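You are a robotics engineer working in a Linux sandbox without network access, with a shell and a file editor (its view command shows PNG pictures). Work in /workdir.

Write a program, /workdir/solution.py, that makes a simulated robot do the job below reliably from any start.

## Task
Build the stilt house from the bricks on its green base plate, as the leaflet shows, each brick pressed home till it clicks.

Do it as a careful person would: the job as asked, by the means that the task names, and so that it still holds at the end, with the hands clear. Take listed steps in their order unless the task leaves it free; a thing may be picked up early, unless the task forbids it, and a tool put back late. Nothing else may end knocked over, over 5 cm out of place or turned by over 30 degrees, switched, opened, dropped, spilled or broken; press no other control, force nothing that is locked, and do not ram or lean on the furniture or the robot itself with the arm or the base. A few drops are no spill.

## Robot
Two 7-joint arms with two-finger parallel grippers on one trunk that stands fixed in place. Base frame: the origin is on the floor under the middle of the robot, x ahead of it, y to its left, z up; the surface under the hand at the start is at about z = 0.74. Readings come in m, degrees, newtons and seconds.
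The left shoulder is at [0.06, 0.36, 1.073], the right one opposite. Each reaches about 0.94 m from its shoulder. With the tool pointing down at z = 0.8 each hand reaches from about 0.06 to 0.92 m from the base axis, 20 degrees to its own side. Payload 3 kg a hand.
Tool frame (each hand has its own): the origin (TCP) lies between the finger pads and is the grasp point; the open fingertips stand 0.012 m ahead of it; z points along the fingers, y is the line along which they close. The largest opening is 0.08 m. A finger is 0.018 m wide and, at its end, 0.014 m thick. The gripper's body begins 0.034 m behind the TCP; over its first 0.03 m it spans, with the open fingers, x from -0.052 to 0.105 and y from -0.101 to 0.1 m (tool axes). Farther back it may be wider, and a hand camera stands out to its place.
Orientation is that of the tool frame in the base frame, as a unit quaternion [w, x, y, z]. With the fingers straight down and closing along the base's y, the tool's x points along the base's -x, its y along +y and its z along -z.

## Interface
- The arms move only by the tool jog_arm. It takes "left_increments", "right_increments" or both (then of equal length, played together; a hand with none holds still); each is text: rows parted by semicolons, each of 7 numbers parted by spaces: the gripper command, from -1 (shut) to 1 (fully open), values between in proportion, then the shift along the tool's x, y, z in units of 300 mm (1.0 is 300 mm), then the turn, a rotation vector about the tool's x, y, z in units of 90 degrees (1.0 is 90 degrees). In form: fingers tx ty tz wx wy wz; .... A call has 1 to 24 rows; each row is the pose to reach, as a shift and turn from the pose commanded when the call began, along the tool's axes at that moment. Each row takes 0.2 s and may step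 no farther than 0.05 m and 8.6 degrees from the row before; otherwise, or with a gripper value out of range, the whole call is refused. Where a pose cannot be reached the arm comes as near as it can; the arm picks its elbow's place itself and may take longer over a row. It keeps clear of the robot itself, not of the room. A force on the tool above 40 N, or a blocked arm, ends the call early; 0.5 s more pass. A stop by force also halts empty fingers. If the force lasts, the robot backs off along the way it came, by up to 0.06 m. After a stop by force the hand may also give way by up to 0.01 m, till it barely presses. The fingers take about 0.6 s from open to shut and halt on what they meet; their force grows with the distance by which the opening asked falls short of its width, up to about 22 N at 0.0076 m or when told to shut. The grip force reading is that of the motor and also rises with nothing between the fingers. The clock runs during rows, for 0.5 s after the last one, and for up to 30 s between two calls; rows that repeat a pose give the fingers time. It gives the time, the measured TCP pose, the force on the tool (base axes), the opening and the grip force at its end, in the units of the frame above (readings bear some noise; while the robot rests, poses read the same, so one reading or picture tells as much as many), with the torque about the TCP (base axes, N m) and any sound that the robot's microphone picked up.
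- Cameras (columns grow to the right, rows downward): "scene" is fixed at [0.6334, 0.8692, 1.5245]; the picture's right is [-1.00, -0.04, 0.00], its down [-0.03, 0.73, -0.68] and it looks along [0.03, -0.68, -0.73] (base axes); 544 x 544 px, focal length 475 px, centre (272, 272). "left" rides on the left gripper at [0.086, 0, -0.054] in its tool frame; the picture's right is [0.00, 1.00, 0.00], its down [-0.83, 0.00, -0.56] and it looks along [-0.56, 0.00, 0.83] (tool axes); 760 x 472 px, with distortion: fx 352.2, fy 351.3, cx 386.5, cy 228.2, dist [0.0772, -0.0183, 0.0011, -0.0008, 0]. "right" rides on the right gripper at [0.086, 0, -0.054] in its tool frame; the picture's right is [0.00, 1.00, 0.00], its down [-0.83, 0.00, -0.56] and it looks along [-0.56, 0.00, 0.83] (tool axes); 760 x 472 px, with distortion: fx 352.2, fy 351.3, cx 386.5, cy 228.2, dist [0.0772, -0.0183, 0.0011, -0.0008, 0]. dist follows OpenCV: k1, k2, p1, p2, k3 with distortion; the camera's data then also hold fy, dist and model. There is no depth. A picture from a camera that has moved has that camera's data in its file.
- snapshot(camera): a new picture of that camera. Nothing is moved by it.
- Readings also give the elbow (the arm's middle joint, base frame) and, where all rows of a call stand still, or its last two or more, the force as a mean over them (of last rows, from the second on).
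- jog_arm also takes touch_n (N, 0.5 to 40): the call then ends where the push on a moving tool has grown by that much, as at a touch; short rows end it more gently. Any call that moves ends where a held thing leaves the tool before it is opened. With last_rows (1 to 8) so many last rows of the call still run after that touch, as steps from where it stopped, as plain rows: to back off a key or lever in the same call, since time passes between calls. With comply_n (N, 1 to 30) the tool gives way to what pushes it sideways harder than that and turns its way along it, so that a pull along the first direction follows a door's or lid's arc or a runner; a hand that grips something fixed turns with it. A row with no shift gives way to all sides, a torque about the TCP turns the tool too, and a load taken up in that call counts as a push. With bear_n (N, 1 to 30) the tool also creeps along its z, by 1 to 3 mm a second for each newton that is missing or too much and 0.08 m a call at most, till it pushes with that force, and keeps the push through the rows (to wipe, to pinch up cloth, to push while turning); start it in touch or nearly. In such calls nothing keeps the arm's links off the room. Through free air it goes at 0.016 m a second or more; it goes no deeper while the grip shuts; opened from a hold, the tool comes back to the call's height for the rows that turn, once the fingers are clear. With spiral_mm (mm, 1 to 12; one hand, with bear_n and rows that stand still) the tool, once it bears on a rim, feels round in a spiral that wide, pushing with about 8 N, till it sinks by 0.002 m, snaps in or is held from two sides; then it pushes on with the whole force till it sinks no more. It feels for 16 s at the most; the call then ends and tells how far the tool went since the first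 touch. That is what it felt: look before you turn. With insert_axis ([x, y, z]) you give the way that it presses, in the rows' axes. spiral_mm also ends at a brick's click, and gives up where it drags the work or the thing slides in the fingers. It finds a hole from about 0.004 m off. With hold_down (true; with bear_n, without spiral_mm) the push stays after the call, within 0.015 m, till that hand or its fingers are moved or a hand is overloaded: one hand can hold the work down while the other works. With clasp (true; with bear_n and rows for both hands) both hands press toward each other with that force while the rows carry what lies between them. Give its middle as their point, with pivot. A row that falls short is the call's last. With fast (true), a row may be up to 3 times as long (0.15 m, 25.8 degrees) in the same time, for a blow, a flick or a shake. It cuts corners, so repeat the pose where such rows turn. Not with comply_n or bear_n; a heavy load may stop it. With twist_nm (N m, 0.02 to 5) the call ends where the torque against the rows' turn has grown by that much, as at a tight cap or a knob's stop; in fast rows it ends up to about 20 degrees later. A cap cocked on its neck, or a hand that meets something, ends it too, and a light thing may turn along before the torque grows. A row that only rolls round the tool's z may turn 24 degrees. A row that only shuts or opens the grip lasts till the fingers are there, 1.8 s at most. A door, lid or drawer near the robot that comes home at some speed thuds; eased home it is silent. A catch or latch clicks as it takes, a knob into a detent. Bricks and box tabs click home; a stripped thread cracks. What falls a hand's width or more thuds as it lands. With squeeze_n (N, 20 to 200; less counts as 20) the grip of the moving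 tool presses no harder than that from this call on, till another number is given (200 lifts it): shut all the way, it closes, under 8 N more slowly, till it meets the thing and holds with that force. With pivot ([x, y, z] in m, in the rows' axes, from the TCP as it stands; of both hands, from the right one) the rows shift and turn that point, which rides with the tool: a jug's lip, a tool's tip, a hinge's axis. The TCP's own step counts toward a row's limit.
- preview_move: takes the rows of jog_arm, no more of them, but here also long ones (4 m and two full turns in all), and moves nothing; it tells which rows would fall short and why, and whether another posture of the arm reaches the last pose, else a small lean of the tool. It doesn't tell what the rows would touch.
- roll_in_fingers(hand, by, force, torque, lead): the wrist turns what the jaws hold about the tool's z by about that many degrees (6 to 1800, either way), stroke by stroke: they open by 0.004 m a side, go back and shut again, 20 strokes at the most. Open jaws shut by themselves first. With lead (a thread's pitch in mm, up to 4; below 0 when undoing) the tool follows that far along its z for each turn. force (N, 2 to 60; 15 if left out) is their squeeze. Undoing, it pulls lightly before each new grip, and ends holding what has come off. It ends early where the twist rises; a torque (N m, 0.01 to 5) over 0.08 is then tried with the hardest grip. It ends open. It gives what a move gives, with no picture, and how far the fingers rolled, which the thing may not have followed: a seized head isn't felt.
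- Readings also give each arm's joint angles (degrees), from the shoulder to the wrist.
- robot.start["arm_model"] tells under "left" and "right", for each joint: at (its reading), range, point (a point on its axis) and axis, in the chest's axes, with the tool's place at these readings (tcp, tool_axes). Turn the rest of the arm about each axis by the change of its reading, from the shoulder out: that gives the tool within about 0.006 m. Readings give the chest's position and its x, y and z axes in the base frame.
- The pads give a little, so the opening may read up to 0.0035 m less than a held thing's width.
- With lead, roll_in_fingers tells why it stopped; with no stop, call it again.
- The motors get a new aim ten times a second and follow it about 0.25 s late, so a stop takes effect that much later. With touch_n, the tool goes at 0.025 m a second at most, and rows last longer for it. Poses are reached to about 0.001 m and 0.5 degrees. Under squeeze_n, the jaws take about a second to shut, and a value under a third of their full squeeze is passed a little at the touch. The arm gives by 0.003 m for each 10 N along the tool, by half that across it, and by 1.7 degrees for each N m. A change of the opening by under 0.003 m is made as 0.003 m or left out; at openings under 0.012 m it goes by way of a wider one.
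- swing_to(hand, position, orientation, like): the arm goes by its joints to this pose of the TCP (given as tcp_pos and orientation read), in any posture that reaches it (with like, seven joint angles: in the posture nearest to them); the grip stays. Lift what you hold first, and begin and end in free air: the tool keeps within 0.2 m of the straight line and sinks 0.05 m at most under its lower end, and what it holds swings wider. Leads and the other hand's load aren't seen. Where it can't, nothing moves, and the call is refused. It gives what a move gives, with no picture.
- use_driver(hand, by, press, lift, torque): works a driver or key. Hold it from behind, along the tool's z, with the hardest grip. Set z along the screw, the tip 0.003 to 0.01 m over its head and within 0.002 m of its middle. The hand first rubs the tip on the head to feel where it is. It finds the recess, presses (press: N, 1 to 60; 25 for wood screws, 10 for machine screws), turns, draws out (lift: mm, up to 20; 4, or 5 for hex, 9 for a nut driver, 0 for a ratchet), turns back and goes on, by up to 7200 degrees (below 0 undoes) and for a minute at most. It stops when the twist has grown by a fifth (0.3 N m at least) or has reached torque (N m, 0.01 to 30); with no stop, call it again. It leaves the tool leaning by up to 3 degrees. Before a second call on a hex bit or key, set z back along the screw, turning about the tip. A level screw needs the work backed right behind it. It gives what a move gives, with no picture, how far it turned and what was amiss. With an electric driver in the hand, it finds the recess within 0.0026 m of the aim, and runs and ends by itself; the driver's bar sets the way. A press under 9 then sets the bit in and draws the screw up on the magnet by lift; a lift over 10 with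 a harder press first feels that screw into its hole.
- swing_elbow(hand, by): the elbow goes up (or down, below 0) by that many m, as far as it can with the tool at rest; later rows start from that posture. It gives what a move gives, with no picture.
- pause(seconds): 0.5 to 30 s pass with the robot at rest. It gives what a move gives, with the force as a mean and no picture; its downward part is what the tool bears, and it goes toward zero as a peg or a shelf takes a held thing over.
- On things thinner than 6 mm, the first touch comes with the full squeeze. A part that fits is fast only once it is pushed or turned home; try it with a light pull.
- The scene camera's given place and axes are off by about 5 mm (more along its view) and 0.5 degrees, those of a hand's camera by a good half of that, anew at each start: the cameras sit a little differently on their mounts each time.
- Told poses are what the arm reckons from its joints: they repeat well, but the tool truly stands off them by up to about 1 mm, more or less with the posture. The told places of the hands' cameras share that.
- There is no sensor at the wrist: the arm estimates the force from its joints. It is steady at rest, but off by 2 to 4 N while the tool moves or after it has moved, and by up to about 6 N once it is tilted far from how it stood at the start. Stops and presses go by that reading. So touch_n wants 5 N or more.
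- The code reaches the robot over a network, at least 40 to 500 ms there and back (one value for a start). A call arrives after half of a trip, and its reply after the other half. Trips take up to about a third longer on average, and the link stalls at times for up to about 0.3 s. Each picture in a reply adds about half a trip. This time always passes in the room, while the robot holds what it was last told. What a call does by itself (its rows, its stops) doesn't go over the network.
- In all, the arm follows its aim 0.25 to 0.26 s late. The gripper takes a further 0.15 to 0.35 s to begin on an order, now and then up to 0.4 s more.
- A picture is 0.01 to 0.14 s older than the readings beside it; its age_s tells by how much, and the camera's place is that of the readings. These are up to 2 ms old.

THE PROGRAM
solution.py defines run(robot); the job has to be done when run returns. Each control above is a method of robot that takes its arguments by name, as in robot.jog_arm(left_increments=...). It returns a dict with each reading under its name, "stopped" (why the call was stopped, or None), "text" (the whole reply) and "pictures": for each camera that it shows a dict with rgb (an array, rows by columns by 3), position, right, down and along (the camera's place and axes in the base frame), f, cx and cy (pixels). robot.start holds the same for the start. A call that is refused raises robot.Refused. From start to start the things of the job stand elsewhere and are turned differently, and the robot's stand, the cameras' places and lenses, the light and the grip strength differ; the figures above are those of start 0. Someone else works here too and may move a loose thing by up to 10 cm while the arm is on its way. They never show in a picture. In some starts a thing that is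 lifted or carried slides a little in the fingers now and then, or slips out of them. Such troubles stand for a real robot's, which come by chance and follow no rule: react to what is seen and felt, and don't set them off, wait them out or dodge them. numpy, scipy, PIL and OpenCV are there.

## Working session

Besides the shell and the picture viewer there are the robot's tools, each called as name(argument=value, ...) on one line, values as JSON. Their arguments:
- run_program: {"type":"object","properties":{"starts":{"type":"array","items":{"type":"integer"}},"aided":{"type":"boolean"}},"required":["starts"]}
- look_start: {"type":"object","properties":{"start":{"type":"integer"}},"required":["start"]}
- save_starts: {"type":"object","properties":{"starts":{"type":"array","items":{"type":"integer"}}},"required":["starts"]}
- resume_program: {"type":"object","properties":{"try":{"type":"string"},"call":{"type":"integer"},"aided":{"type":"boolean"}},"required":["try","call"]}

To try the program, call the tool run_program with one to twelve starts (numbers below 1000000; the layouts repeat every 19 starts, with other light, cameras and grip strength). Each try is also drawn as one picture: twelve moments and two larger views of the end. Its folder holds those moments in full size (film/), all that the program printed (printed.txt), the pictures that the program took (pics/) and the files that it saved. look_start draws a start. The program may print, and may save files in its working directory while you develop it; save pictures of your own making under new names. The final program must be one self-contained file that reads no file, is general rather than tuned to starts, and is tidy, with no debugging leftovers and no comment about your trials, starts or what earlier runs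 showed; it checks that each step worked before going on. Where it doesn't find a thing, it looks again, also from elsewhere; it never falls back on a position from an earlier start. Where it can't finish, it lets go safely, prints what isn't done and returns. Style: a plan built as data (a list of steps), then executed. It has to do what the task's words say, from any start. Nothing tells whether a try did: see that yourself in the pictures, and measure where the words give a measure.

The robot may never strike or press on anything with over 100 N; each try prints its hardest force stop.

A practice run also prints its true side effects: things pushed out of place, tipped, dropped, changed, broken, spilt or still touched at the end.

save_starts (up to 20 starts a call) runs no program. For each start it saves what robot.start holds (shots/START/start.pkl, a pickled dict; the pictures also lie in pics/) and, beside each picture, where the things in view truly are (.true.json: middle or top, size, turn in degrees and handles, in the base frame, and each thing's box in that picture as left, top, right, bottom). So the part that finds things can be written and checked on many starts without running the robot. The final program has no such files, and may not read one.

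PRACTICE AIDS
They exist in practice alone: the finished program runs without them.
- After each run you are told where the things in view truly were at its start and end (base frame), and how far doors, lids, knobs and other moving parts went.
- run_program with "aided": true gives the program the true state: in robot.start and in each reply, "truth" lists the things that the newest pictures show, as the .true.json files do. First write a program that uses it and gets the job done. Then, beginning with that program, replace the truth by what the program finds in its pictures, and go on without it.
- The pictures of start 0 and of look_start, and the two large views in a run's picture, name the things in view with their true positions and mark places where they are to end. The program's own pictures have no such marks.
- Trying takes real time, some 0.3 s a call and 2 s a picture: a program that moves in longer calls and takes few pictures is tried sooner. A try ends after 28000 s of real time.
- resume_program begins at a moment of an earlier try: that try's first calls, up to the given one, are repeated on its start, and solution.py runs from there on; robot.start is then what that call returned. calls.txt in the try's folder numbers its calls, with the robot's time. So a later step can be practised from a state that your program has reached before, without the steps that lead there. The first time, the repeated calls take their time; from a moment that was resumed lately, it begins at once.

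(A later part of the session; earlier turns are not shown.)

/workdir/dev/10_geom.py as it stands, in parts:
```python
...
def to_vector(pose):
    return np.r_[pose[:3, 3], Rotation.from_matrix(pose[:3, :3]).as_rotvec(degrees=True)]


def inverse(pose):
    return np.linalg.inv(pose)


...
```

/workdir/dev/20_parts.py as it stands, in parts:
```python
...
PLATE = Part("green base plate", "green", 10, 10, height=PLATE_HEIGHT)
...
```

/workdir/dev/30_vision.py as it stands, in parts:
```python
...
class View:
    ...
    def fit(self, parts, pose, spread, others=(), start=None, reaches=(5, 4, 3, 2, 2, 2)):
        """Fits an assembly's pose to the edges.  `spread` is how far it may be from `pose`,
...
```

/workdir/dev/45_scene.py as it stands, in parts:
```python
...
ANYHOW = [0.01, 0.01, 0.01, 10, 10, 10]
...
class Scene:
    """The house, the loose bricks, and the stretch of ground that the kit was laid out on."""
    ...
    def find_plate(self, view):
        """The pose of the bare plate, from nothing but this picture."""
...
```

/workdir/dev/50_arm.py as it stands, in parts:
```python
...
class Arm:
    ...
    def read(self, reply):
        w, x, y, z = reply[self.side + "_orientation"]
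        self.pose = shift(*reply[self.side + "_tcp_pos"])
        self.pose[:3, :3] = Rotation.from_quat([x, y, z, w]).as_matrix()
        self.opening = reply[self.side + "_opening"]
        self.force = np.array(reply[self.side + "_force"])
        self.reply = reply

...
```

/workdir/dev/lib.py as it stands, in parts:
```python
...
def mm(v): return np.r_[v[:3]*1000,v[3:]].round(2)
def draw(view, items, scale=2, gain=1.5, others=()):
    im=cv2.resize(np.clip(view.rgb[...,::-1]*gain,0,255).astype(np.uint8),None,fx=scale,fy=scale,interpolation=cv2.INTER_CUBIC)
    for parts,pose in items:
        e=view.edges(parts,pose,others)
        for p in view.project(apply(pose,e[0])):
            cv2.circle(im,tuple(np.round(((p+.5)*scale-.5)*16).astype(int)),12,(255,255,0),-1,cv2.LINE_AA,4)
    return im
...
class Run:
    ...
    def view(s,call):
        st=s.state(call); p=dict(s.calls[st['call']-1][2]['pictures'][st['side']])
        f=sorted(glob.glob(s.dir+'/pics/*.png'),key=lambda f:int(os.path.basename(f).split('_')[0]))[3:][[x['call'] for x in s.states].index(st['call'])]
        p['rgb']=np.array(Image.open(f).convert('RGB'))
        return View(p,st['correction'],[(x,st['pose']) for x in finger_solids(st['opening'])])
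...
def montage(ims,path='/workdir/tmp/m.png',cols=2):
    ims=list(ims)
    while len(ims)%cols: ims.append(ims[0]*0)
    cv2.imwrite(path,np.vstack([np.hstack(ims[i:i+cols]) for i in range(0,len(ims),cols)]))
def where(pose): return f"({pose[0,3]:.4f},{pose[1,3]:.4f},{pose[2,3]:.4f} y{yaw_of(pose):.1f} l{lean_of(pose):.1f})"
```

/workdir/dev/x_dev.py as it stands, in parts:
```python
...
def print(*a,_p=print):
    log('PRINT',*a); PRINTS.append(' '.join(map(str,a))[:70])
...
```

```bash
cd /workdir && cat dev/60_plan.py
```

```text
# ---------------------------------------------------------------- choosing the next move

GRIP_HEIGHT = 0.019         # of the TCP over the underside of a held brick
GRIP_OPENING = 0.046
APPROACH = 0.03
SLACK = 0.012

# An arm takes a thing, with the tool at `hold` in the thing's frame, to the pose `goal`.
Move = namedtuple("Move", "action arm thing hold goal cost swept blockers")


def grips(part, tilts=(0,)):
    """Poses of the tool on a brick, across its width; a tilt raises the camera."""
    yaws = range(0, 360, 30 if part.form == "round" else 180)
    return [level(0, 0, GRIP_HEIGHT - 0.00003 * abs(tilt), yaw) @ turn(y=tilt) @ DOWN
            for tilt in tilts for yaw in yaws]


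def cheapest(moves):
    return min(filter(None, moves), key=lambda move: move.cost, default=None)


class Planner:
    """Finds the move that brings a step of the plan nearer, from what is known right now."""

    def __init__(self, scene, arms, step=None, failures=()):
        self.scene, self.arms, self.step, self.failures = scene, arms, step, failures
        self.terrain = functools.lru_cache(4)(lambda without: Terrain(scene, 0.004, without))

    def next_move(self):
        blocked = []
        for move in filter(None, self.choices()):
            if not move.blockers:
                return move
            blocked.append(move)
        for move in sorted(blocked, key=lambda move: len(move.blockers)):
            for blocker in move.blockers:
                for clearing in filter(None, self.clearings(blocker, move.swept)):
                    if not clearing.blockers:
                        return clearing
        raise Setback(f"there is no way to fetch a {self.step.part.name}")

    def choices(self):
        """The best move of each sort, the simplest sort first."""
        house = self.scene.house
        for brick in self.scene.loose:
            if np.abs(apply(inverse(house.pose), brick.middle)[:2]).max() < PLATE.half[0]:
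                yield from self.clearings(brick, apply(house.pose, PLATE.bulk))
        for arms in (2, 1):
            if self.arms_in_reach(house.pose, SLACK) < arms and (arms == 1 or self.step.storey < 3):
                yield self.drag(house, lambda pose: self.arms_in_reach(pose, 1.8 * SLACK) >= arms)
        bricks = [brick for brick in self.scene.loose if brick.part is self.step.part]
        yield cheapest(self.attach(brick, brick.pose) for brick in bricks)
        for sort in (self.relay, self.drag):
            yield cheapest(sort(brick, functools.partial(self.can_attach, brick)) for brick in bricks)
        yield cheapest(self.drag(brick, functools.partial(self.can_take, brick))
                       for brick in bricks if not self.can_take(brick, brick.pose))

    def clearings(self, brick, keep_out):
        """Moves that take a brick away from the given points."""
        tree = cKDTree(keep_out[keep_out[:, 2] < self.scene.ground + 0.04, :2])

        def clear(pose):
            return tree.query(apply(pose, brick.part.bulk)[:, :2])[0].min() > 0.012

        yield self.relay(brick, clear)
        yield self.drag(brick, clear)

    def arms_in_reach(self, pose, slack):
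        """How many arms reach all seats, with the plate at this pose."""
        return sum(all(arm.slack(pose @ step.seat @ shift(z=GRIP_HEIGHT) @ DOWN) > slack
                       for step in PLAN[PLAN.index(self.step):]) for arm in self.arms)

    def can_attach(self, brick, pose):
        move = self.attach(brick, pose)
        return move and not move.blockers and move.arm.slack(pose @ move.hold) > 2 * SLACK

    def can_take(self, brick, pose):
        moves = (self.weigh("relay", arm, brick, hold, pose, pose) for arm in self.arms
                 for hold in grips(brick.part) if arm.slack(pose @ hold) > 1.5 * SLACK)
        return any(move and not move.blockers for move in moves)

    def weigh(self, action, arm, thing, hold, start, goal):
        """The move with its cost and the bricks in its way; None if it can't be made."""
        tools = start @ hold, goal @ hold
        if not all(arm.reaches(tool, SLACK) for tool in tools):
            return None
        if action == "drag":
            body = np.r_[apply(hold, hand_points(0)), thing.part.bulk]
            swept = [apply(pose, body) for pose in np.linspace(start, goal, 6)[1:]]
        else:
            swept = [apply(tool, hand_points(GRIP_OPENING)) for tool in tools]
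        swept = np.concatenate(swept)
        blockers = self.terrain(thing).in_the_way(swept)
        if blockers is None:
            return None
        failures = sum(move.action == action and move.arm is arm and np.allclose(move.hold, hold)
                       for move in self.failures)
        cost = (gap(start, goal) + 0.3 * gap(arm.pose, start) + 10 * len(blockers) + 0.2 * failures
                + 0.0005 * abs(arm.wrist(tools[0]) - arm.wrist(tools[1]))
                + sum(0.002 * lean_of(tool @ DOWN) + 4 * max(0, 0.03 - arm.slack(tool)) for tool in tools)
                + 0.002 * abs(wrap(bearing(hold[:2, 1]), 90)) + np.linalg.norm(hold[:2, 3]))
        return Move(action, arm, thing, hold, goal, cost, swept, blockers)

    def attach(self, brick, pose):
        """Takes the brick from the given pose straight to its seat."""
        seats = brick.part.likenesses(self.scene.house.pose @ self.step.seat)
        return cheapest(self.weigh("attach", arm, brick, hold, pose, seat)
                        for arm in self.arms for hold in grips(brick.part) for seat in seats)

    def spots(self, brick):
        """Free places to stand a brick on, those on its way to the house first."""
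        terrain, scene = Terrain(self.scene, 0.012, brick), self.scene
        inner = scene.corners + np.array([[1], [-1]]) * PITCH
        places = apply(scene.frame, lattice(*inner.T, (0, 0), 0.012))
        places = places[terrain.heights[terrain.under(places)] < scene.ground + 0.001]
        spots = [level(x, y, scene.ground, yaw_of(scene.frame) + yaw)
                 for x, y, _ in places for yaw in range(0, brick.part.symmetry, 45)]
        spots = [spot for spot in spots if not scene.overhang(brick.part, spot)
                 and terrain.headroom(apply(spot, brick.part.bulk)) > 0]
        return sorted(spots, key=lambda spot: gap(spot, brick.pose) + gap(spot, scene.house.pose))

    def spot_for(self, arm):
        """The nearest free place for what an arm holds."""
        brick, hold = Thing(arm.load.part, arm.pose @ arm.load.pose), inverse(arm.load.pose)
        for spot in self.spots(brick):
            for like in brick.part.likenesses(spot):
                move = self.weigh("relay", arm, brick, hold, like, like)
                if move and not move.blockers:
                    return like
        raise Setback(f"there is no room for the {brick.part.name}")

    def relay(self, brick, will_do):
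        """Stands the brick on a spot that will do."""
        takes = [(arm, hold) for hold in grips(brick.part, (0, 15, 30, 40, -15, -25)) for arm in self.arms
                 if self.weigh("relay", arm, brick, hold, brick.pose, brick.pose)]
        moves = (cheapest(self.weigh("relay", arm, brick, hold, brick.pose, like)
                          for arm, hold in takes for like in brick.part.likenesses(spot))
                 for spot in (self.spots(brick) if takes else []))
        return cheapest(itertools.islice((move for move in moves if move and will_do(move.goal)), 40))

    def touches(self, thing, arm):
        """Poses of the shut, leaning fingers with their edge on a thing's studs."""
        part, pose = thing.solids[-1]
        points = apply(pose, np.r_[part.corners, part.studs])
        tops = [points[points[:, 2] > points[:, 2].max() - 0.002].mean(0)]
        if thing.part is PLATE:
            tops += [apply(side, [4 * PITCH, 0, PLATE.studs[0, 2]]) for side in PLATE.likenesses(thing.pose)]
        azimuth = arm.azimuth(thing.pose)
        yaw = azimuth + wrap(yaw_of(thing.pose) - azimuth, 90)
        tools = [level(*top, yaw + askew) @ turn(y=-pitch) @ DOWN
                 @ shift(-0.009, 0, -FINGERTIP) @ turn(z=flip) for top in tops
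                 for askew in (0, -30, 30, -60, 60) for pitch in (15, 25, 35, 45) for flip in (0, 180)]
        return [inverse(thing.pose) @ tool for tool in tools if arm.reaches(tool, SLACK)]

    def drag(self, thing, will_do):
        """Slides a thing with a fingertip to a pose that will do."""
        goals = []
        for direction in range(0, 360, 5 if thing.part is PLATE else 15):
            poses = (shift(*distance * heading(direction)) @ thing.pose
                     for distance in np.arange(0.015, 0.25, 0.0075))
            goals += itertools.islice(filter(will_do, poses), 1)
        allowed = self.scene.overhang(thing.part, thing.pose) + 0.006
        return cheapest(self.weigh("drag", arm, thing, hold, thing.pose, goal)
                        for arm in self.arms for hold in self.touches(thing, arm) for goal in goals
                        if self.scene.overhang(thing.part, goal) <= allowed)
```

```bash
cd /workdir && cat dev/70_build.py dev/x_dev.py dev/lib.py
```

```text
# ---------------------------------------------------------------- doing it

HOVER = 0.029               # heights of a held brick over its seat: clear of its neighbours,
LINED_UP = 0.0058           # just over the studs,
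SET_ON = 0.0022             # and lightly on them
PRESS_LIMIT = 34


class Builder:
    def __init__(self, robot):
        self.robot, self.scene = robot, Scene()
        self.arms = [Arm(robot, side) for side in ("left", "right")]

    # ---- getting about

    def cruise(self, arm, goal):
        """Goes to a pose, over whatever stands in the way."""
        terrain, shape = Terrain(self.scene, 0.02), arm.shape()
        poses = [arm.pose] + arm.between(arm.pose, goal, 0.03)
        least = [pose[2, 3] + 0.01 - terrain.headroom(apply(pose, shape)) for pose in poses]
        least = maximum_filter1d(least, 3)
        arch = np.minimum(np.maximum.accumulate(least), np.maximum.accumulate(least[::-1])[::-1])
        arm.go(*[shift(z=max(0, z - pose[2, 3])) @ pose for pose, z in zip(poses, arch)], goal)

    def park(self, arm):
        berth = level(0.42, 0.55 * arm.outward, TABLE_HEIGHT + 0.26, 0) @ DOWN
        if gap(arm.pose, berth) > 0.02:
            self.cruise(arm, berth)

    def travel(self, arm, goal):
        self.park(self.arms[arm is self.arms[0]])
        self.cruise(arm, goal)

    def look_at(self, point, arm=None, height=0.21, yaw=0, lean=0):
        """A picture of a point from above, or from as near to there as the arm may go."""
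        arm = arm or min(self.arms, key=lambda arm: np.linalg.norm(point - arm.shoulder))
        arm.asked_opening = FULL_OPENING
        azimuth, terrain = arm.azimuth(shift(*point)), Terrain(self.scene, 0.02)
        pose = level(*point, azimuth / 2 + yaw) @ turn(x=lean) @ DOWN @ shift(0.05, 0, -height)
        for _ in range(60):
            if arm.slack(pose) < 0.04 or terrain.headroom(apply(pose, arm.shape())) < 0.03:
                pose = shift(*-0.01 * heading(azimuth)) @ pose
        self.travel(arm, pose)
        return arm.look()

    # ---- finding things

    def find_plate(self):
        at_start = (arm.view(self.robot.start["pictures"][arm.side]) for arm in self.arms)
        around = (self.look_at(np.array([x, y, TABLE_HEIGHT]), height=0.26)
                  for x in (0.68, 0.52) for y in (0.15, 0.45, -0.15, -0.45))
        for view in itertools.chain(at_start, around):
            pose = self.scene.find_plate(view)
            if pose is not None:
                self.scene.house, self.scene.ground = Thing(PLATE, pose), pose[2, 3]
                self.scene.frame = levelled(pose, pose[2, 3])
                self.scene.set_area([[-0.45, -0.2], [0.45, 0.1]])
                return
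        raise Setback("the base plate wasn't found")

    def calibrate(self, arm):
        """Finds how the camera sits on the hand, from the plate as seen from several sides."""
        house, sightings = self.scene.house, []
        for yaw, lean in [(-70, 0), (0, 22), (0, -22), (70, 0), (-50, 0), (20, 18), (-20, -18), (50, 0)] * 2:
            view = self.look_at(house.middle, arm, 0.18, yaw, lean)
            pose = self.scene.find_plate(view)
            if pose is None:
                continue
            if gap(pose, house.pose) > 0.015:
                sightings = []
            house.pose = pose
            sightings = sightings[-3:] + [(view.told, inverse(view.pose) @ pose)]
            if len(sightings) == 4:
                correction, pose, error = hand_eye(sightings, pose)
                if error < 0.0015:
                    arm.correction, house.pose, self.scene.ground = correction, pose, pose[2, 3]
                    return
        raise Setback(f"the {arm.side} camera doesn't see the plate well")

    def survey(self, enough):
        """Looks over the ground round the plate till enough is found."""
        for x, y in [(0.25, -0.04), (-0.25, -0.02), (0, -0.08), (-0.3, 0.06), (-0.3, -0.12),
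                     (0.3, -0.12), (0.3, 0.06), (0, 0.1), (0.15, -0.03), (-0.15, -0.03)]:
            if not enough():
                self.scene.update(self.look_at(apply(self.scene.frame, [x, y, 0])))

    def prepare(self):
        self.find_plate()
        for arm in self.arms:
            self.calibrate(arm)
        self.survey(lambda: not self.scene.missing())
        self.scene.set_area_round_kit()

    # ---- handling

    def make_sure(self, arm, thing, view):
        """Checks in a fresh picture that a thing and its neighbours are still where they were."""
        expected, known = thing.pose, set(self.scene.loose)
        seen = self.scene.update(view)
        there = self.scene.follow_house(view) if thing is self.scene.house else thing in seen
        if not there or gap(thing.pose, expected) > 0.005:
            raise Setback(f"the {thing.part.name} is not where it was")
        if known != set(self.scene.loose):
            raise Setback(f"something has changed near the {thing.part.name}")

    def take(self, arm, brick, hold):
        if (brick.pose @ hold)[2, 0] < -0.05:      # the camera would look along the table
            view = self.look_at(brick.middle, arm, height=0.13)
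        else:
            arm.asked_opening = GRIP_OPENING
            self.travel(arm, shift(z=APPROACH) @ brick.pose @ hold)
            view = arm.look()
        self.make_sure(arm, brick, view)
        arm.asked_opening, tool = GRIP_OPENING, brick.pose @ hold
        if gap(arm.pose, tool) > 0.01:
            self.cruise(arm, shift(z=APPROACH) @ tool)
        arm.go(shift(z=0.022) @ tool, tool, touch_n=9)
        arm.settle(tool, 0.001)
        arm.grip(0)
        self.scene.loose.remove(brick)
        if abs(arm.opening - 2 * brick.part.half[1]) > 0.004:
            raise Setback(f"the fingers missed the {brick.part.name}")
        arm.load = Thing(brick.part, inverse(hold))

    def put_down(self, arm, spot):
        brick, tool = arm.load, spot @ inverse(arm.load.pose)
        self.travel(arm, shift(z=0.012) @ tool)
        arm.move(shift(z=0.0005) @ tool, step=0.003, touch_n=7)
        self.let_go(arm)
        brick.pose = spot
        self.scene.loose.append(brick)

    @staticmethod
    def let_go(arm):
        arm.load = None
        arm.grip(max(GRIP_OPENING, arm.opening + 0.006))
        arm.move(shift(z=APPROACH) @ arm.pose)

    def sight(self, arm, seat):
        """Sees the held brick and the house in one picture.  Returns how far the brick's studs
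        are to the side of their places, and how high it is over its seat."""
        view, brick, house = arm.look(), arm.load, self.scene.house
        near = arm.pose @ brick.pose
        slides = [inverse(brick.pose) @ shift(x, 0, z) @ turn(y=pitch) @ brick.pose
                  for x, z, pitch in box(np.arange(-12, 13) * 0.001, np.arange(-2, 4) * 0.002, range(-9, 10, 3))]
        fit = view.fit(brick.parts, near, [0.002, 0.002, 0.0004, 1, 1, 2])
        slid = view.fit(brick.parts, view.search(brick.parts, near, slides), [0.003] * 3 + [3] * 3)
        if slid.support > fit.support + 0.04:
            fit = slid
        if fit.support < 0.55:
            raise Setback(f"the {brick.part.name} sits badly in the fingers")
        brick.pose = inverse(arm.pose) @ fit.pose
        if not self.scene.follow_house(view, [(brick.part, fit.pose)]):
            raise Setback("the house is not where it was")
        off = apply(inverse(house.pose @ seat) @ fit.pose, brick.part.bulk) - brick.part.bulk
        low = brick.part.bulk[:, 2] < 0.004
        return np.linalg.norm(off[low, :2], axis=1).max(), off[:, 2].mean()

    @staticmethod
    def press(arm):
        """Presses straight down, step by step, till a little past the click; then eases off."""
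        start = aim = arm.pose
        inward = -0.2 * heading(arm.azimuth(start))
        clicked = False
        for _ in range(14):
            depth = np.clip((PRESS_LIMIT - arm.force[2]) / 3000, 0.001, 0.0035)
            target = shift(*inward * depth, arm.pose[2, 3] - start[2, 3] - depth) @ start
            aim = aim @ inverse(arm.pose) @ target
            if not arm.jog(arm.between(arm.pose, target, 0.0015)):
                return clicked or "click" in arm.reply["text"]
            was_home, clicked = clicked, clicked or "click" in arm.reply["text"]
            if was_home or arm.force[2] > PRESS_LIMIT or start[2, 3] - arm.pose[2, 3] > 0.009:
                break
        arm.move(arm.pose @ inverse(aim) @ arm.pose, step=0.005)
        return clicked

    def attach(self, arm, seat):
        """Sets the held brick on its studs and presses it home."""
        house, brick = self.scene.house, arm.load

        def over(height):
            tool = shift(z=height) @ house.pose @ seat @ inverse(brick.pose)
            if not arm.reaches(tool, SLACK / 2):
                raise Setback("the house is out of reach")
            return tool

        for _ in range(3):
            self.travel(arm, over(HOVER))
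            if self.sight(arm, seat)[0] < 0.01:
                break
        arm.go(over(HOVER))
        for _ in range(6):
            arm.move(over(LINED_UP), touch_n=9)
            arm.settle(over(LINED_UP), 0.00035)
            arm.move(shift(z=over(SET_ON)[2, 3] - arm.pose[2, 3]) @ arm.pose, step=0.0012, touch_n=9)
            aside, height = self.sight(arm, seat)
            if aside < 0.0009 and height < 0.005:
                clicked = self.press(arm)
                if self.sight(arm, seat)[1] < 0.0015 or clicked:
                    house.parts.append((brick.part, seat))
                    return self.let_go(arm)
            arm.go(shift(z=0.007) @ arm.pose)
        raise Setback(f"the {brick.part.name} doesn't go home")

    def drag(self, arm, thing, hold, goal):
        """Slides a thing over the ground under a fingertip."""
        self.make_sure(arm, thing, self.look_at(thing.middle, arm))
        arm.asked_opening, tool = 0, thing.pose @ hold
        self.travel(arm, shift(z=0.008) @ tool)
        if arm.move(shift(z=-0.008) @ tool, step=0.002, touch_n=6):
            raise Setback(f"the fingertip missed the {thing.part.name}")
        way = shift(*(goal - thing.pose)[:2, 3])
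        arm.move(*[arm.pose] * 3, way @ arm.pose, step=0.005, bear_n=7)
        arm.move(shift(z=APPROACH) @ arm.pose)
        thing.pose = way @ thing.pose
        self.scene.update(self.look_at(thing.middle, arm))

    def make(self, move):
        if move.action == "drag":
            return self.drag(move.arm, move.thing, move.hold, move.goal)
        seat = inverse(self.scene.house.pose) @ move.goal
        self.take(move.arm, move.thing, move.hold)
        if move.action == "relay":
            return self.put_down(move.arm, move.goal)
        return self.attach(move.arm, seat)

    def recover(self, arm):
        """Empties the hand and looks at where the trouble was."""
        place = np.r_[arm.pose[:2, 3], self.scene.ground]
        if arm.load and arm.opening > 0.012:
            self.put_down(arm, Planner(self.scene, self.arms).spot_for(arm))
        else:
            self.let_go(arm)
        self.scene.update(self.look_at(place, arm))

    def carry_out(self, step):
        built, failures = len(self.scene.house.parts), []
        for _ in range(20):
            self.survey(lambda: step.part not in self.scene.missing())
            move = Planner(self.scene, self.arms, step, failures).next_move()
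            try:
                self.make(move)
            except Setback as setback:
                print(f"{setback}; looking again")
                failures.append(move)
                self.recover(move.arm)
            if len(self.scene.house.parts) > built:
                return
            if len(failures) > 4:
                break
        raise Setback(f"too many setbacks with the {step}")


def run(robot):
    builder, done = Builder(robot), 0
    try:
        builder.prepare()
        for step in PLAN:
            builder.carry_out(step)
            done += 1
    except Setback as setback:
        print(f"Giving up: {setback}.  Not done: {len(PLAN) - done} steps")
    for arm in builder.arms:
        builder.park(arm)


# ---- development logging (not part of the final program)
import pickle, time, traceback, copy, zlib
np.set_printoptions(precision=3, suppress=True, linewidth=220)
cv2.setNumThreads(1)
LOG=[]; CALLS=[]; STATES=[]; NOW=[0]; B=[None]
def mm(v): return np.r_[v[:3]*1000,v[3:]].round(2)
def log(*a): LOG.append(f"{len(CALLS):4d} {NOW[0]:6.1f} "+" ".join(map(str,a)))
def extra(r):
    known = ('time_s','left_','right_','chest','left joints','right joints','stops so far')
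    return [l for l in r['text'].split('\n') if l and not l.startswith(known)]
def short(p): return p.colour[:2]+p.form[0]+str(len(p.studs) if p.form!='slope' else round(p.half[0]/.008))
def where(pose): return f"({pose[0,3]:.4f},{pose[1,3]:.4f},{pose[2,3]:.4f} y{yaw_of(pose):.1f} l{lean_of(pose):.1f})"
class Proxy:
    def __init__(s,robot): s.r=robot; s.start=robot.start; s.Refused=robot.Refused
    def __getattr__(s,name):
        def call(**kw):
            r=getattr(s.r,name)(**kw)
            k={a:b for a,b in r.items() if a!='pictures'}
            k['pictures']={c:{a:b for a,b in p.items() if a!='rgb'} for c,p in r.get('pictures',{}).items()}
            CALLS.append((name,kw,k)); NOW[0]=r.get('time_s',NOW[0])
            if name!='snapshot' and (extra(r) or r['stopped']):
                side='left' if 'left_increments' in kw else 'right'
                if extra(r)!=['heard: click']: log('   !',(r['stopped'] or '').replace('the force on the tool changed by as much as was asked','TOUCH').split('; the commanded')[0],[e for e in extra(r) if str(r['stopped']) not in e],r[side+'_tcp_pos'],r[side+'_force'],r[side+'_opening'])
            return r
        return call
def spy(cls,name,after=None,before=None):
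    raw=cls.__dict__[name]; static=isinstance(raw,staticmethod); f=raw.__func__ if static else raw
    def g(*a,**k):
        c=before(*a,**k) if before else None
        t=time.process_time()
        try: r=f(*a,**k)
        except Setback as e:
            if not getattr(e,'told',0): log('SETBACK in',name,e); e.told=1
            raise
        if after: after(r,c,time.process_time()-t,*a,**k)
        return r
    setattr(cls,name,staticmethod(g) if static else g)
def pack(t): return None if t is None else (t.part.name,t.pose.copy(),[(p.name,s) for p,s in t.parts])
def keep(r,c,t,arm):
    S=B[0].scene
    STATES.append(dict(call=len(CALLS),side=arm.side,pose=arm.pose,opening=arm.opening,correction=arm.correction,load=pack(arm.load),house=pack(S.house),loose=[pack(b) for b in S.loose],ground=S.ground,frame=S.frame,corners=S.corners))
spy(Arm,'look',keep)
spy(Builder,'__init__',lambda r,c,t,b,robot:B.__setitem__(0,b))
spy(Builder,'calibrate',lambda r,c,t,b,arm:log('calibrated',arm.side,mm(to_vector(arm.correction)),where(b.scene.house.pose)))
_he=hand_eye
def hand_eye(*a):
    r=_he(*a); log('hand_eye err',round(r[2]*1000,2)); return r
spy(Scene,'update',lambda r,c,t,S,view,*a,**k:log(f'  update {t:.1f}s seen',len(r),'loose',len(S.loose),'missing',[short(p) for p in S.missing()],'new',[short(b.part)+(where(b.pose) if c and len(S.loose)-len(c)<3 else '') for b in S.loose if b not in c],'gone',[short(b.part) for b in c if b not in S.loose]),lambda S,*a,**k:list(S.loose))
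spy(Builder,'make',None,lambda b,m:log('MOVE',m.action,m.arm.side,short(m.thing.part),where(m.thing.pose),'->',where(m.goal),'tilt',round(lean_of(m.thing.pose@m.hold@DOWN)),'wrist',[round(m.arm.wrist(p@m.hold)) for p in (m.thing.pose,m.goal)],'slack',[round(m.arm.slack(p@m.hold)*1000) for p in (m.thing.pose,m.goal)]))
FITS=[]
spy(View,'fit',lambda r,c,t,*a,**k:FITS.append(round(float(r.support),2)))
def sighted(r,c,t,b,arm,seat):
    rel=mm(to_vector(inverse(b.scene.house.pose@seat)@arm.pose@arm.load.pose))
    STATES[-1].update(seat=seat,rel=rel)
    d=(arm.pose@arm.load.pose-b.scene.house.pose@seat)[:3,3]@arm.pose[:3,:3]*1000
    log('  sight',short(arm.load.part),'rel',rel,'tool',d[:2].round(2),'aside',round(r[0]*1000,2),'dH',mm(to_vector(arm.load.pose@inverse(c[0])))[[0,2,4]],'dP',mm(to_vector(inverse(c[1])@b.scene.house.pose))[[0,1,2,5]],FITS[:4])
spy(Builder,'sight',sighted,lambda b,arm,seat:(FITS.clear() or arm.load.pose,b.scene.house.pose))
def pressed(r,c,t,arm):
    rs=[x[2] for x in CALLS[c[0]:]]; s=arm.side
    log('  press',r,' '.join(f"{x[s+'_force'][2]:.0f}{'*' if 'click' in x['text'] else ''}/{(x[s+'_tcp_pos'][2]-c[1][2,3])*1000:.1f}" for x in rs),'drift',mm(to_vector(inverse(c[1])@arm.pose)))
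spy(Builder,'press',pressed,lambda arm:(len(CALLS),arm.pose))
_run=run
def print(*a,_p=print):
    log('PRINT',*a); PRINTS.append(' '.join(map(str,a))[:70])
PRINTS=[]
import builtins
def run(robot):
    t0=time.time()
    try: _run(Proxy(robot))
    except Exception: log(traceback.format_exc()); builtins.print(traceback.format_exc()[-200:])
    finally:
        log('END cpu',round(time.process_time()),'built',len(B[0].scene.house.parts)-1 if B[0].scene.house else None); builtins.print(LOG[-1],len(PRINTS),PRINTS[-1:])
        open('log.txt','w').write('\n'.join(LOG)+'\n'); pickle.dump((robot.start,CALLS,STATES),open('log.pkl','wb'))
import glob, pickle, json, sys, time
for f in sorted(glob.glob('/workdir/dev/[1-8][0-9]_*.py')): exec(compile(open(f).read(), f, 'exec'))
np.set_printoptions(precision=3, suppress=True, linewidth=200)
KIND={p.name:p for p in BRICKS+[PLATE]}
def true_pose(t): return level(t['centre'][0],t['centre'][1],t['foot_top_z'][0],t['yaw'])
def mm(v): return np.r_[v[:3]*1000,v[3:]].round(2)
def draw(view, items, scale=2, gain=1.5, others=()):
    im=cv2.resize(np.clip(view.rgb[...,::-1]*gain,0,255).astype(np.uint8),None,fx=scale,fy=scale,interpolation=cv2.INTER_CUBIC)
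    for parts,pose in items:
        e=view.edges(parts,pose,others)
        for p in view.project(apply(pose,e[0])):
            cv2.circle(im,tuple(np.round(((p+.5)*scale-.5)*16).astype(int)),12,(255,255,0),-1,cv2.LINE_AA,4)
    return im
from PIL import Image
import os
class Run:
    def __init__(s,name):
        s.dir=glob.glob(f'/workdir/runs/{name}*')[0] if not os.path.isdir(f'/workdir/runs/{name}') else f'/workdir/runs/{name}'
        s.start,s.calls,s.states=pickle.load(open(s.dir+'/log.pkl','rb'))
    def state(s,call): return [x for x in s.states if x['call']<=call][-1]
    def view(s,call):
        st=s.state(call); p=dict(s.calls[st['call']-1][2]['pictures'][st['side']])
        f=sorted(glob.glob(s.dir+'/pics/*.png'),key=lambda f:int(os.path.basename(f).split('_')[0]))[3:][[x['call'] for x in s.states].index(st['call'])]
        p['rgb']=np.array(Image.open(f).convert('RGB'))
        return View(p,st['correction'],[(x,st['pose']) for x in finger_solids(st['opening'])])
    def scene(s,call):
        st=s.state(call); S=Scene()
        def un(t):
            T=Thing(KIND[t[0]],t[1]); T.parts=[(KIND[n],x) for n,x in t[2]]; return T
        S.house=un(st['house']); S.loose=[un(t) for t in st['loose']]; S.ground=st['ground']; S.frame=st['frame']; S.set_area(st['corners']); return S
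    def truth(s,call): return s.calls[s.state(call)['call']-1][2].get('truth')
def montage(ims,path='/workdir/tmp/m.png',cols=2):
    ims=list(ims)
    while len(ims)%cols: ims.append(ims[0]*0)
    cv2.imwrite(path,np.vstack([np.hstack(ims[i:i+cols]) for i in range(0,len(ims),cols)]))
def where(pose): return f"({pose[0,3]:.4f},{pose[1,3]:.4f},{pose[2,3]:.4f} y{yaw_of(pose):.1f} l{lean_of(pose):.1f})"
```

```bash
cd /workdir && ls runs && head -40 runs/010_start3/log.txt | cut -c1-220 && cat dev/calls.py dev/show.py dev/sub.py dev/build.sh && cat tmp/t9.py
```

```text
002_start0
003_start0
004_start0
005_start0
006_start0
007_start12
007_start2
009_start0
009_start12
010_start0
010_start1
010_start2
010_start3
010_start4
010_start7
  13   23.6 hand_eye err 0.31
  13   23.6 calibrated left [-1.47  3.34  5.32  0.08  0.06 -0.06] (0.7688,0.1039,0.7459 y-91.1 l0.1)
  27   52.1 hand_eye err 2.43
  30   58.0 hand_eye err 1.83
  33   63.0 hand_eye err 2.3
  36   67.9 hand_eye err 0.89
  36   67.9 calibrated right [-1.42 -0.83 12.57  0.34  0.15 -0.78] (0.7704,0.0992,0.7362 y-90.1 l0.7)
  39   72.3   update 2.3s seen 8 loose 8 missing ['brr4', 'brr4', 'orb12', 'yeb12', 'whb12', 'whb12', 'res3', 'res3', 'res3'] new ['yeb12', 'orb12', 'res2', 'res3', 'brr4', 'brb12', 'brr4', 'res2'] gone []
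  43   83.5   update 3.6s seen 9 loose 17 missing [] new ['res3', 'res3', 'yeb12', 'brr4', 'whb12', 'brr4', 'whb12', 'orb12', 'res3'] gone []
  43   83.5 MOVE drag left grb100 (0.7696,0.1027,0.7445 y-91.0 l0.2) -> (0.7485,0.1104,0.7445 y-91.0 l0.2) tilt 15 wrist [-113, -113] slack [83, 105]
  46   93.6   update 4.7s seen 8 loose 17 missing [] new ['brr4(0.7629,-0.2033,0.7381 y-0.0 l0.1)'] gone ['brr4']
  46   93.6 SETBACK in make the green base plate is not where it was
  46   93.6 PRINT the green base plate is not where it was; looking again
  51  104.1   update 4.3s seen 7 loose 17 missing [] new [] gone []
  51  104.1 MOVE drag left grb100 (0.7696,0.1027,0.7445 y-91.0 l0.2) -> (0.7485,0.1104,0.7445 y-91.0 l0.2) tilt 15 wrist [67, 67] slack [83, 105]
  54  113.8   update 5.0s seen 7 loose 17 missing [] new [] gone []
  54  113.8 SETBACK in make the green base plate is not where it was
  54  113.8 PRINT the green base plate is not where it was; looking again
  59  124.5   update 5.0s seen 8 loose 17 missing [] new [] gone []
  59  124.5 MOVE drag left grb100 (0.7696,0.1027,0.7445 y-91.0 l0.2) -> (0.7492,0.1122,0.7445 y-91.0 l0.2) tilt 25 wrist [70, 70] slack [106, 128]
  62  135.0   update 5.0s seen 7 loose 17 missing [] new [] gone []
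  62  135.0 SETBACK in make the green base plate is not where it was
  62  135.0 PRINT the green base plate is not where it was; looking again
  67  146.0   update 5.3s seen 7 loose 17 missing [] new [] gone []
  67  146.0 MOVE drag left grb100 (0.7696,0.1027,0.7445 y-91.0 l0.2) -> (0.7492,0.1122,0.7445 y-91.0 l0.2) tilt 25 wrist [-110, -110] slack [106, 128]
  70  157.1   update 5.3s seen 6 loose 17 missing [] new [] gone []
  70  157.1 SETBACK in make the green base plate is not where it was
  70  157.1 PRINT the green base plate is not where it was; looking again
  75  168.4   update 5.3s seen 7 loose 17 missing [] new [] gone []
  75  168.4 MOVE drag left grb100 (0.7696,0.1027,0.7445 y-91.0 l0.2) -> (0.7492,0.1122,0.7445 y-91.0 l0.2) tilt 15 wrist [-111, -111] slack [141, 163]
  78  179.6   update 5.7s seen 7 loose 17 missing [] new [] gone []
  78  179.6 SETBACK in make the green base plate is not where it was
  78  179.6 PRINT the green base plate is not where it was; looking again
  83  191.0   update 4.3s seen 7 loose 17 missing [] new [] gone []
  83  191.0 PRINT Giving up: too many setbacks with the brown round brick at (-2, 2) in storey 0.  Not done: 17 steps
  84  199.8 END cpu 84 built 0
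exec(open('/workdir/dev/lib.py').read())
R=Run(sys.argv[1])
for i in range(int(sys.argv[2]),int(sys.argv[3])+1):
    n,kw,r=R.calls[i-1]
    if n!='jog_arm': print(i,n); continue
    s='left' if 'left_increments' in kw else 'right'
    print(i,r['time_s'],s[0],kw[s+'_increments'].count(';')+1,{k:v for k,v in kw.items() if 'incr' not in k},r[s+'_tcp_pos'],'F',r[s+'_force'],'op',r[s+'_opening'],np.round(r[s+'_joint angles']).astype(int),(r['stopped'] or '')[:70])
exec(open('/workdir/dev/lib.py').read())
ims=[]
for a in sys.argv[1:]:
    if '_' in a: R=Run(a); name=a; continue
    im=R.view(int(a)).rgb[...,::-1].copy(); cv2.putText(im,f'{name} {a}',(5,20),0,.6,(0,255,255),2); ims.append(im)
montage(ims)
def sub(f,*pairs):
    s=open(f).read()
    for a,b in pairs:
        assert s.count(a)==1,(f,a,s.count(a)); s=s.replace(a,b)
    open(f,'w').write(s)
def between(f,a,b,new):
    s=open(f).read(); assert s.count(a)==1,(a,s.count(a)); i=s.index(a); j=s.index(b,i+1) if b else len(s)
    open(f,'w').write(s[:i]+new+s[j:])
#!/bin/bash
# usage: build.sh extra-files...
cd /workdir; cat dev/[1-8][0-9]_*.py "$@" > solution.py; python3 -m py_compile solution.py
exec(open('/workdir/dev/lib.py').read())
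def world(n):
    s=pickle.load(open(f'shots/{n}/start.pkl','rb'))
    T=[]
    for c in ('scene','left','right'):
        for t in json.load(open(f'shots/{n}/pics/000_{c}.true.json'))['things']:
            if t['name'] in KIND and not any(t['centre']==u['centre'] for u in T): T.append(t)
    class Rb: start=s
    arms=[Arm(Rb,x) for x in ('left','right')]
    S=Scene(); S.house=Thing(PLATE,true_pose(T[0])); S.ground=S.house.pose[2,3]
    S.loose=[Thing(KIND[t['name']],levelled(true_pose(t),S.ground)) for t in T[1:]]
    for p in S.missing(): S.loose.append(Thing(p,S.house.pose@(level(.18,-.133,0,0) if p is RIDGE else level(.157,.004,0,0))))
    assert not S.missing()
    S.frame=S.house.pose; S.set_area_round_kit(); return S,arms
if __name__=='__main__':
  for n in map(int,sys.argv[1:]):
    S,arms=world(n); t0=time.time(); out=[]; worst=0
    for step in PLAN:
        for k in range(8):
            t1=time.time()
            try: m=Planner(S,arms,step,[]).next_move()
            except Setback as e: out.append('FAIL '+str(step)); break
            worst=max(worst,time.time()-t1)
            m.arm.pose=m.goal@m.hold
            if m.action=='attach':
                out.append(m.arm.side[0].upper()); S.loose.remove(m.thing); S.house.parts.append((step.part,step.seat)); break
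            out.append(f"[{m.action[0]}{m.arm.side[0]} {m.thing.part.colour[:2]} {gap(m.thing.pose,m.goal)*100:.0f} t{lean_of(m.hold@DOWN):.0f}]"); m.thing.pose=m.goal
    print(n,f'{time.time()-t0:.0f}s/{worst:.0f}',''.join(out))
```

View /workdir/start0/pics/000_scene.png

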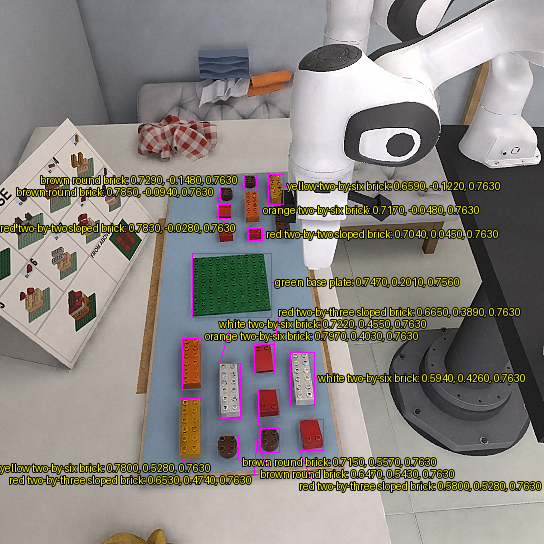

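```bash
cd /workdir && export OMP_NUM_THREADS=1 && cat > tmp/t13.py <<'E'
exec(open('/workdir/dev/lib.py').read())
R=Run('010_start3')
ims=[]
print([ (s['call'],s['side']) for s in R.states[:16]])
T=[t for t in R.start['truth'] if 'plate' in t['name']][0] if isinstance(R.start['truth'],list) else None
print(T)
for s in R.states[:11]:
    v=R.view(s['call']); S=Scene()
    p=S.find_plate(v)
    f=v.fit(PLATE.alone,p,ANYHOW)
    print(s['call'],s['side'],where(p),round(f.support,2),mm(to_vector(inverse(v.pose)@p)), np.round(R.calls[s['call']-2][2][s['side']+'_joint angles']), R.calls[s['call']-1][2]['pictures'][s['side']].get('age_s'), mm(to_vector(inverse(s['pose'])@v.told)))
    if s['side']=='right': ims.append(cv2.resize(draw(v,[(PLATE.alone,p)]),None,fx=.5,fy=.5,interpolation=cv2.INTER_AREA))
montage(ims[:4])
E
python3 tmp/t13.py; for r in runs/010*; do grep -E "calibrated|hand_eye" $r/log.txt | cut -c1-150; done
```

```text
[(4, 'left'), (7, 'left'), (10, 'left'), (13, 'left'), (18, 'right'), (21, 'right'), (24, 'right'), (27, 'right'), (30, 'right'), (33, 'right'), (36, 'right'), (39, 'right'), (43, 'left'), (46, 'left'), (51, 'left'), (54, 'left')]
{'name': 'green base plate', 'centre': [0.769, 0.104, 0.751], 'size': [0.16, 0.16, 0.011], 'yaw': -91.0, 'tilt': 0, 'foot_top_z': [0.745, 0.756]}
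4 left (0.7689,0.1095,0.7486 y-91.1 l0.2) 0.86 [   6.5   -23.59  270.94  -97.92 -119.52  -36.14] [  7.  40.  12.  81.  -9.  60. -58.] 0.083 [ 85.92  -0.46 -54.49 -26.89 -26.79  87.06]
7 left (0.7633,0.1050,0.7492 y-91.3 l0.2) 0.9 [ -5.52 -24.76 268.14  20.59 152.39  49.71] [ 35.  44.  -7.  75. -17.  69.  27.] 0.085 [ 86.    -0.15 -54.61 -26.88 -26.73  87.11]
10 left (0.7639,0.1070,0.7478 y-91.2 l0.2) 0.87 [   3.61  -22.32  273.81   -2.73 -150.54  -43.79] [  2.  35.  10.  93.  20.  54. -12.] 0.08 [ 85.59  -0.69 -54.86 -26.84 -26.65  87.07]
13 left (0.7651,0.0997,0.7485 y-91.2 l0.1) 0.97 [ -4.66 -25.65 269.05 -79.99 135.22  41.5 ] [ 31.  44. -11.  75.   8.  62.  80.] 0.076 [ 86.06  -0.22 -54.77 -26.81 -26.82  87.06]
18 right (0.7670,0.1032,0.7479 y-91.1 l0.0) 0.72 [  87.48  -15.96  274.47  -70.24 -142.84  -44.41] [30. 47. 10. 70. -8. 64. 94.] 0.08 [ 87.51  -0.58 -53.74 -26.9  -26.79  87.07]
21 right (0.7677,0.1008,0.7468 y-91.1 l0.1) 0.75 [ -3.37 -19.93 273.31 -13.95 147.94  40.78] [ 6. 56. 31. 66. -4. 60. 10.] 0.1 [ 87.35  -0.57 -53.82 -26.73 -26.77  87.08]
24 right (0.7677,0.1025,0.7479 y-91.1 l0.3) 0.78 [  26.27   58.17  312.57   33.1  -152.34  -52.3 ] [ 36.  50.  13.  65. -30.  79.  38.] 0.074 [ 87.31  -0.83 -53.47 -26.91 -26.79  87.11]
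27 right (0.7693,0.0941,0.7478 y-90.6 l1.2) 0.69 [ -49.81    2.91  288.62 -106.31  111.06   35.12] [ 10.  51.  32.  68. -26.  67. -45.] 0.087 [ 87.34  -0.46 -53.51 -26.9  -26.8   87.07]
30 right (0.7670,0.1026,0.7478 y-91.1 l0.1) 0.72 [  61.2    -4.37  283.27  -45.71 -157.14  -48.3 ] [ 28.  49.  14.  66. -11.  66.  75.] 0.088 [ 87.24  -0.67 -53.58 -26.89 -26.69  87.04]
33 right (0.7679,0.0926,0.7481 y-90.6 l0.9) 0.71 [-10.47  19.04 294.77 -41.02 143.01  37.08] [ 5. 53. 32. 67. -8. 68. -7.] 0.092 [ 87.34  -0.86 -53.72 -26.85 -26.72  87.  ]
36 right (0.7673,0.1028,0.7482 y-91.1 l0.2) 0.78 [  79.08   73.73  305.92    3.94 -154.85  -47.51] [ 33.  49.  15.  65. -24.  81.  54.] 0.076 [ 87.43  -0.71 -53.81 -26.82 -26.75  86.99]
  13   26.8 hand_eye err 0.42
  13   26.8 calibrated left [ 2.42 -0.43 -0.04 -0.48  0.08  0.23] (0.7469,0.1994,0.7510 y-81.8 l0.2)
  27   60.4 hand_eye err 0.54
  27   60.4 calibrated right [ 0.38 -0.88  2.69  0.   -0.01  0.25] (0.7459,0.1999,0.7515 y-81.9 l0.2)
  13   23.3 hand_eye err 0.27
  13   23.3 calibrated left [-1.64 -4.63 -5.56 -0.01 -0.09 -0.24] (0.7566,-0.0731,0.7571 y-102.5 l0.1)
  27   51.8 hand_eye err 0.19
  27   51.8 calibrated right [ 1.87  1.16  2.63 -0.04  0.23  0.08] (0.7568,-0.0723,0.7577 y-102.5 l0.2)
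  13   23.2 hand_eye err 0.32
  13   23.2 calibrated left [-2.68 -1.75 -2.33 -0.16  0.02 -0.3 ] (0.7776,-0.0347,0.7517 y-101.7 l0.0)
  27   52.8 hand_eye err 0.47
  27   52.8 calibrated right [-0.32  0.32 -2.02 -0.28 -0.16 -0.03] (0.7773,-0.0356,0.7507 y-101.8 l0.2)
  13   23.6 hand_eye err 0.31
  13   23.6 calibrated left [-1.47  3.34  5.32  0.08  0.06 -0.06] (0.7688,0.1039,0.7459 y-91.1 l0.1)
  27   52.1 hand_eye err 2.43
  30   58.0 hand_eye err 1.83
  33   63.0 hand_eye err 2.3
  36   67.9 hand_eye err 0.89
  36   67.9 calibrated right [-1.42 -0.83 12.57  0.34  0.15 -0.78] (0.7704,0.0992,0.7362 y-90.1 l0.7)
  13   24.5 hand_eye err 0.15
  13   24.5 calibrated left [-1.05 -0.34  0.17 -0.15  0.31 -0.15] (0.7596,0.1231,0.7570 y-89.1 l0.0)
  30   59.5 hand_eye err 0.29
  30   59.5 calibrated right [ 1.62  2.71 -0.3  -0.33  0.36 -0.16] (0.7592,0.1225,0.7571 y-89.1 l0.2)
  13   25.1 hand_eye err 0.17
  13   25.1 calibrated left [ 2.34 -2.51 -2.27  0.13  0.03 -0.01] (0.7208,0.2854,0.7413 y-76.3 l0.1)
  30   61.7 hand_eye err 5.71
  36   72.2 hand_eye err 5.55
  39   77.7 hand_eye err 0.27
  39   77.7 calibrated right [-0.05 -0.76 -1.04 -0.02  0.34  0.07] (0.7214,0.2853,0.7412 y-76.2 l0.1)
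```

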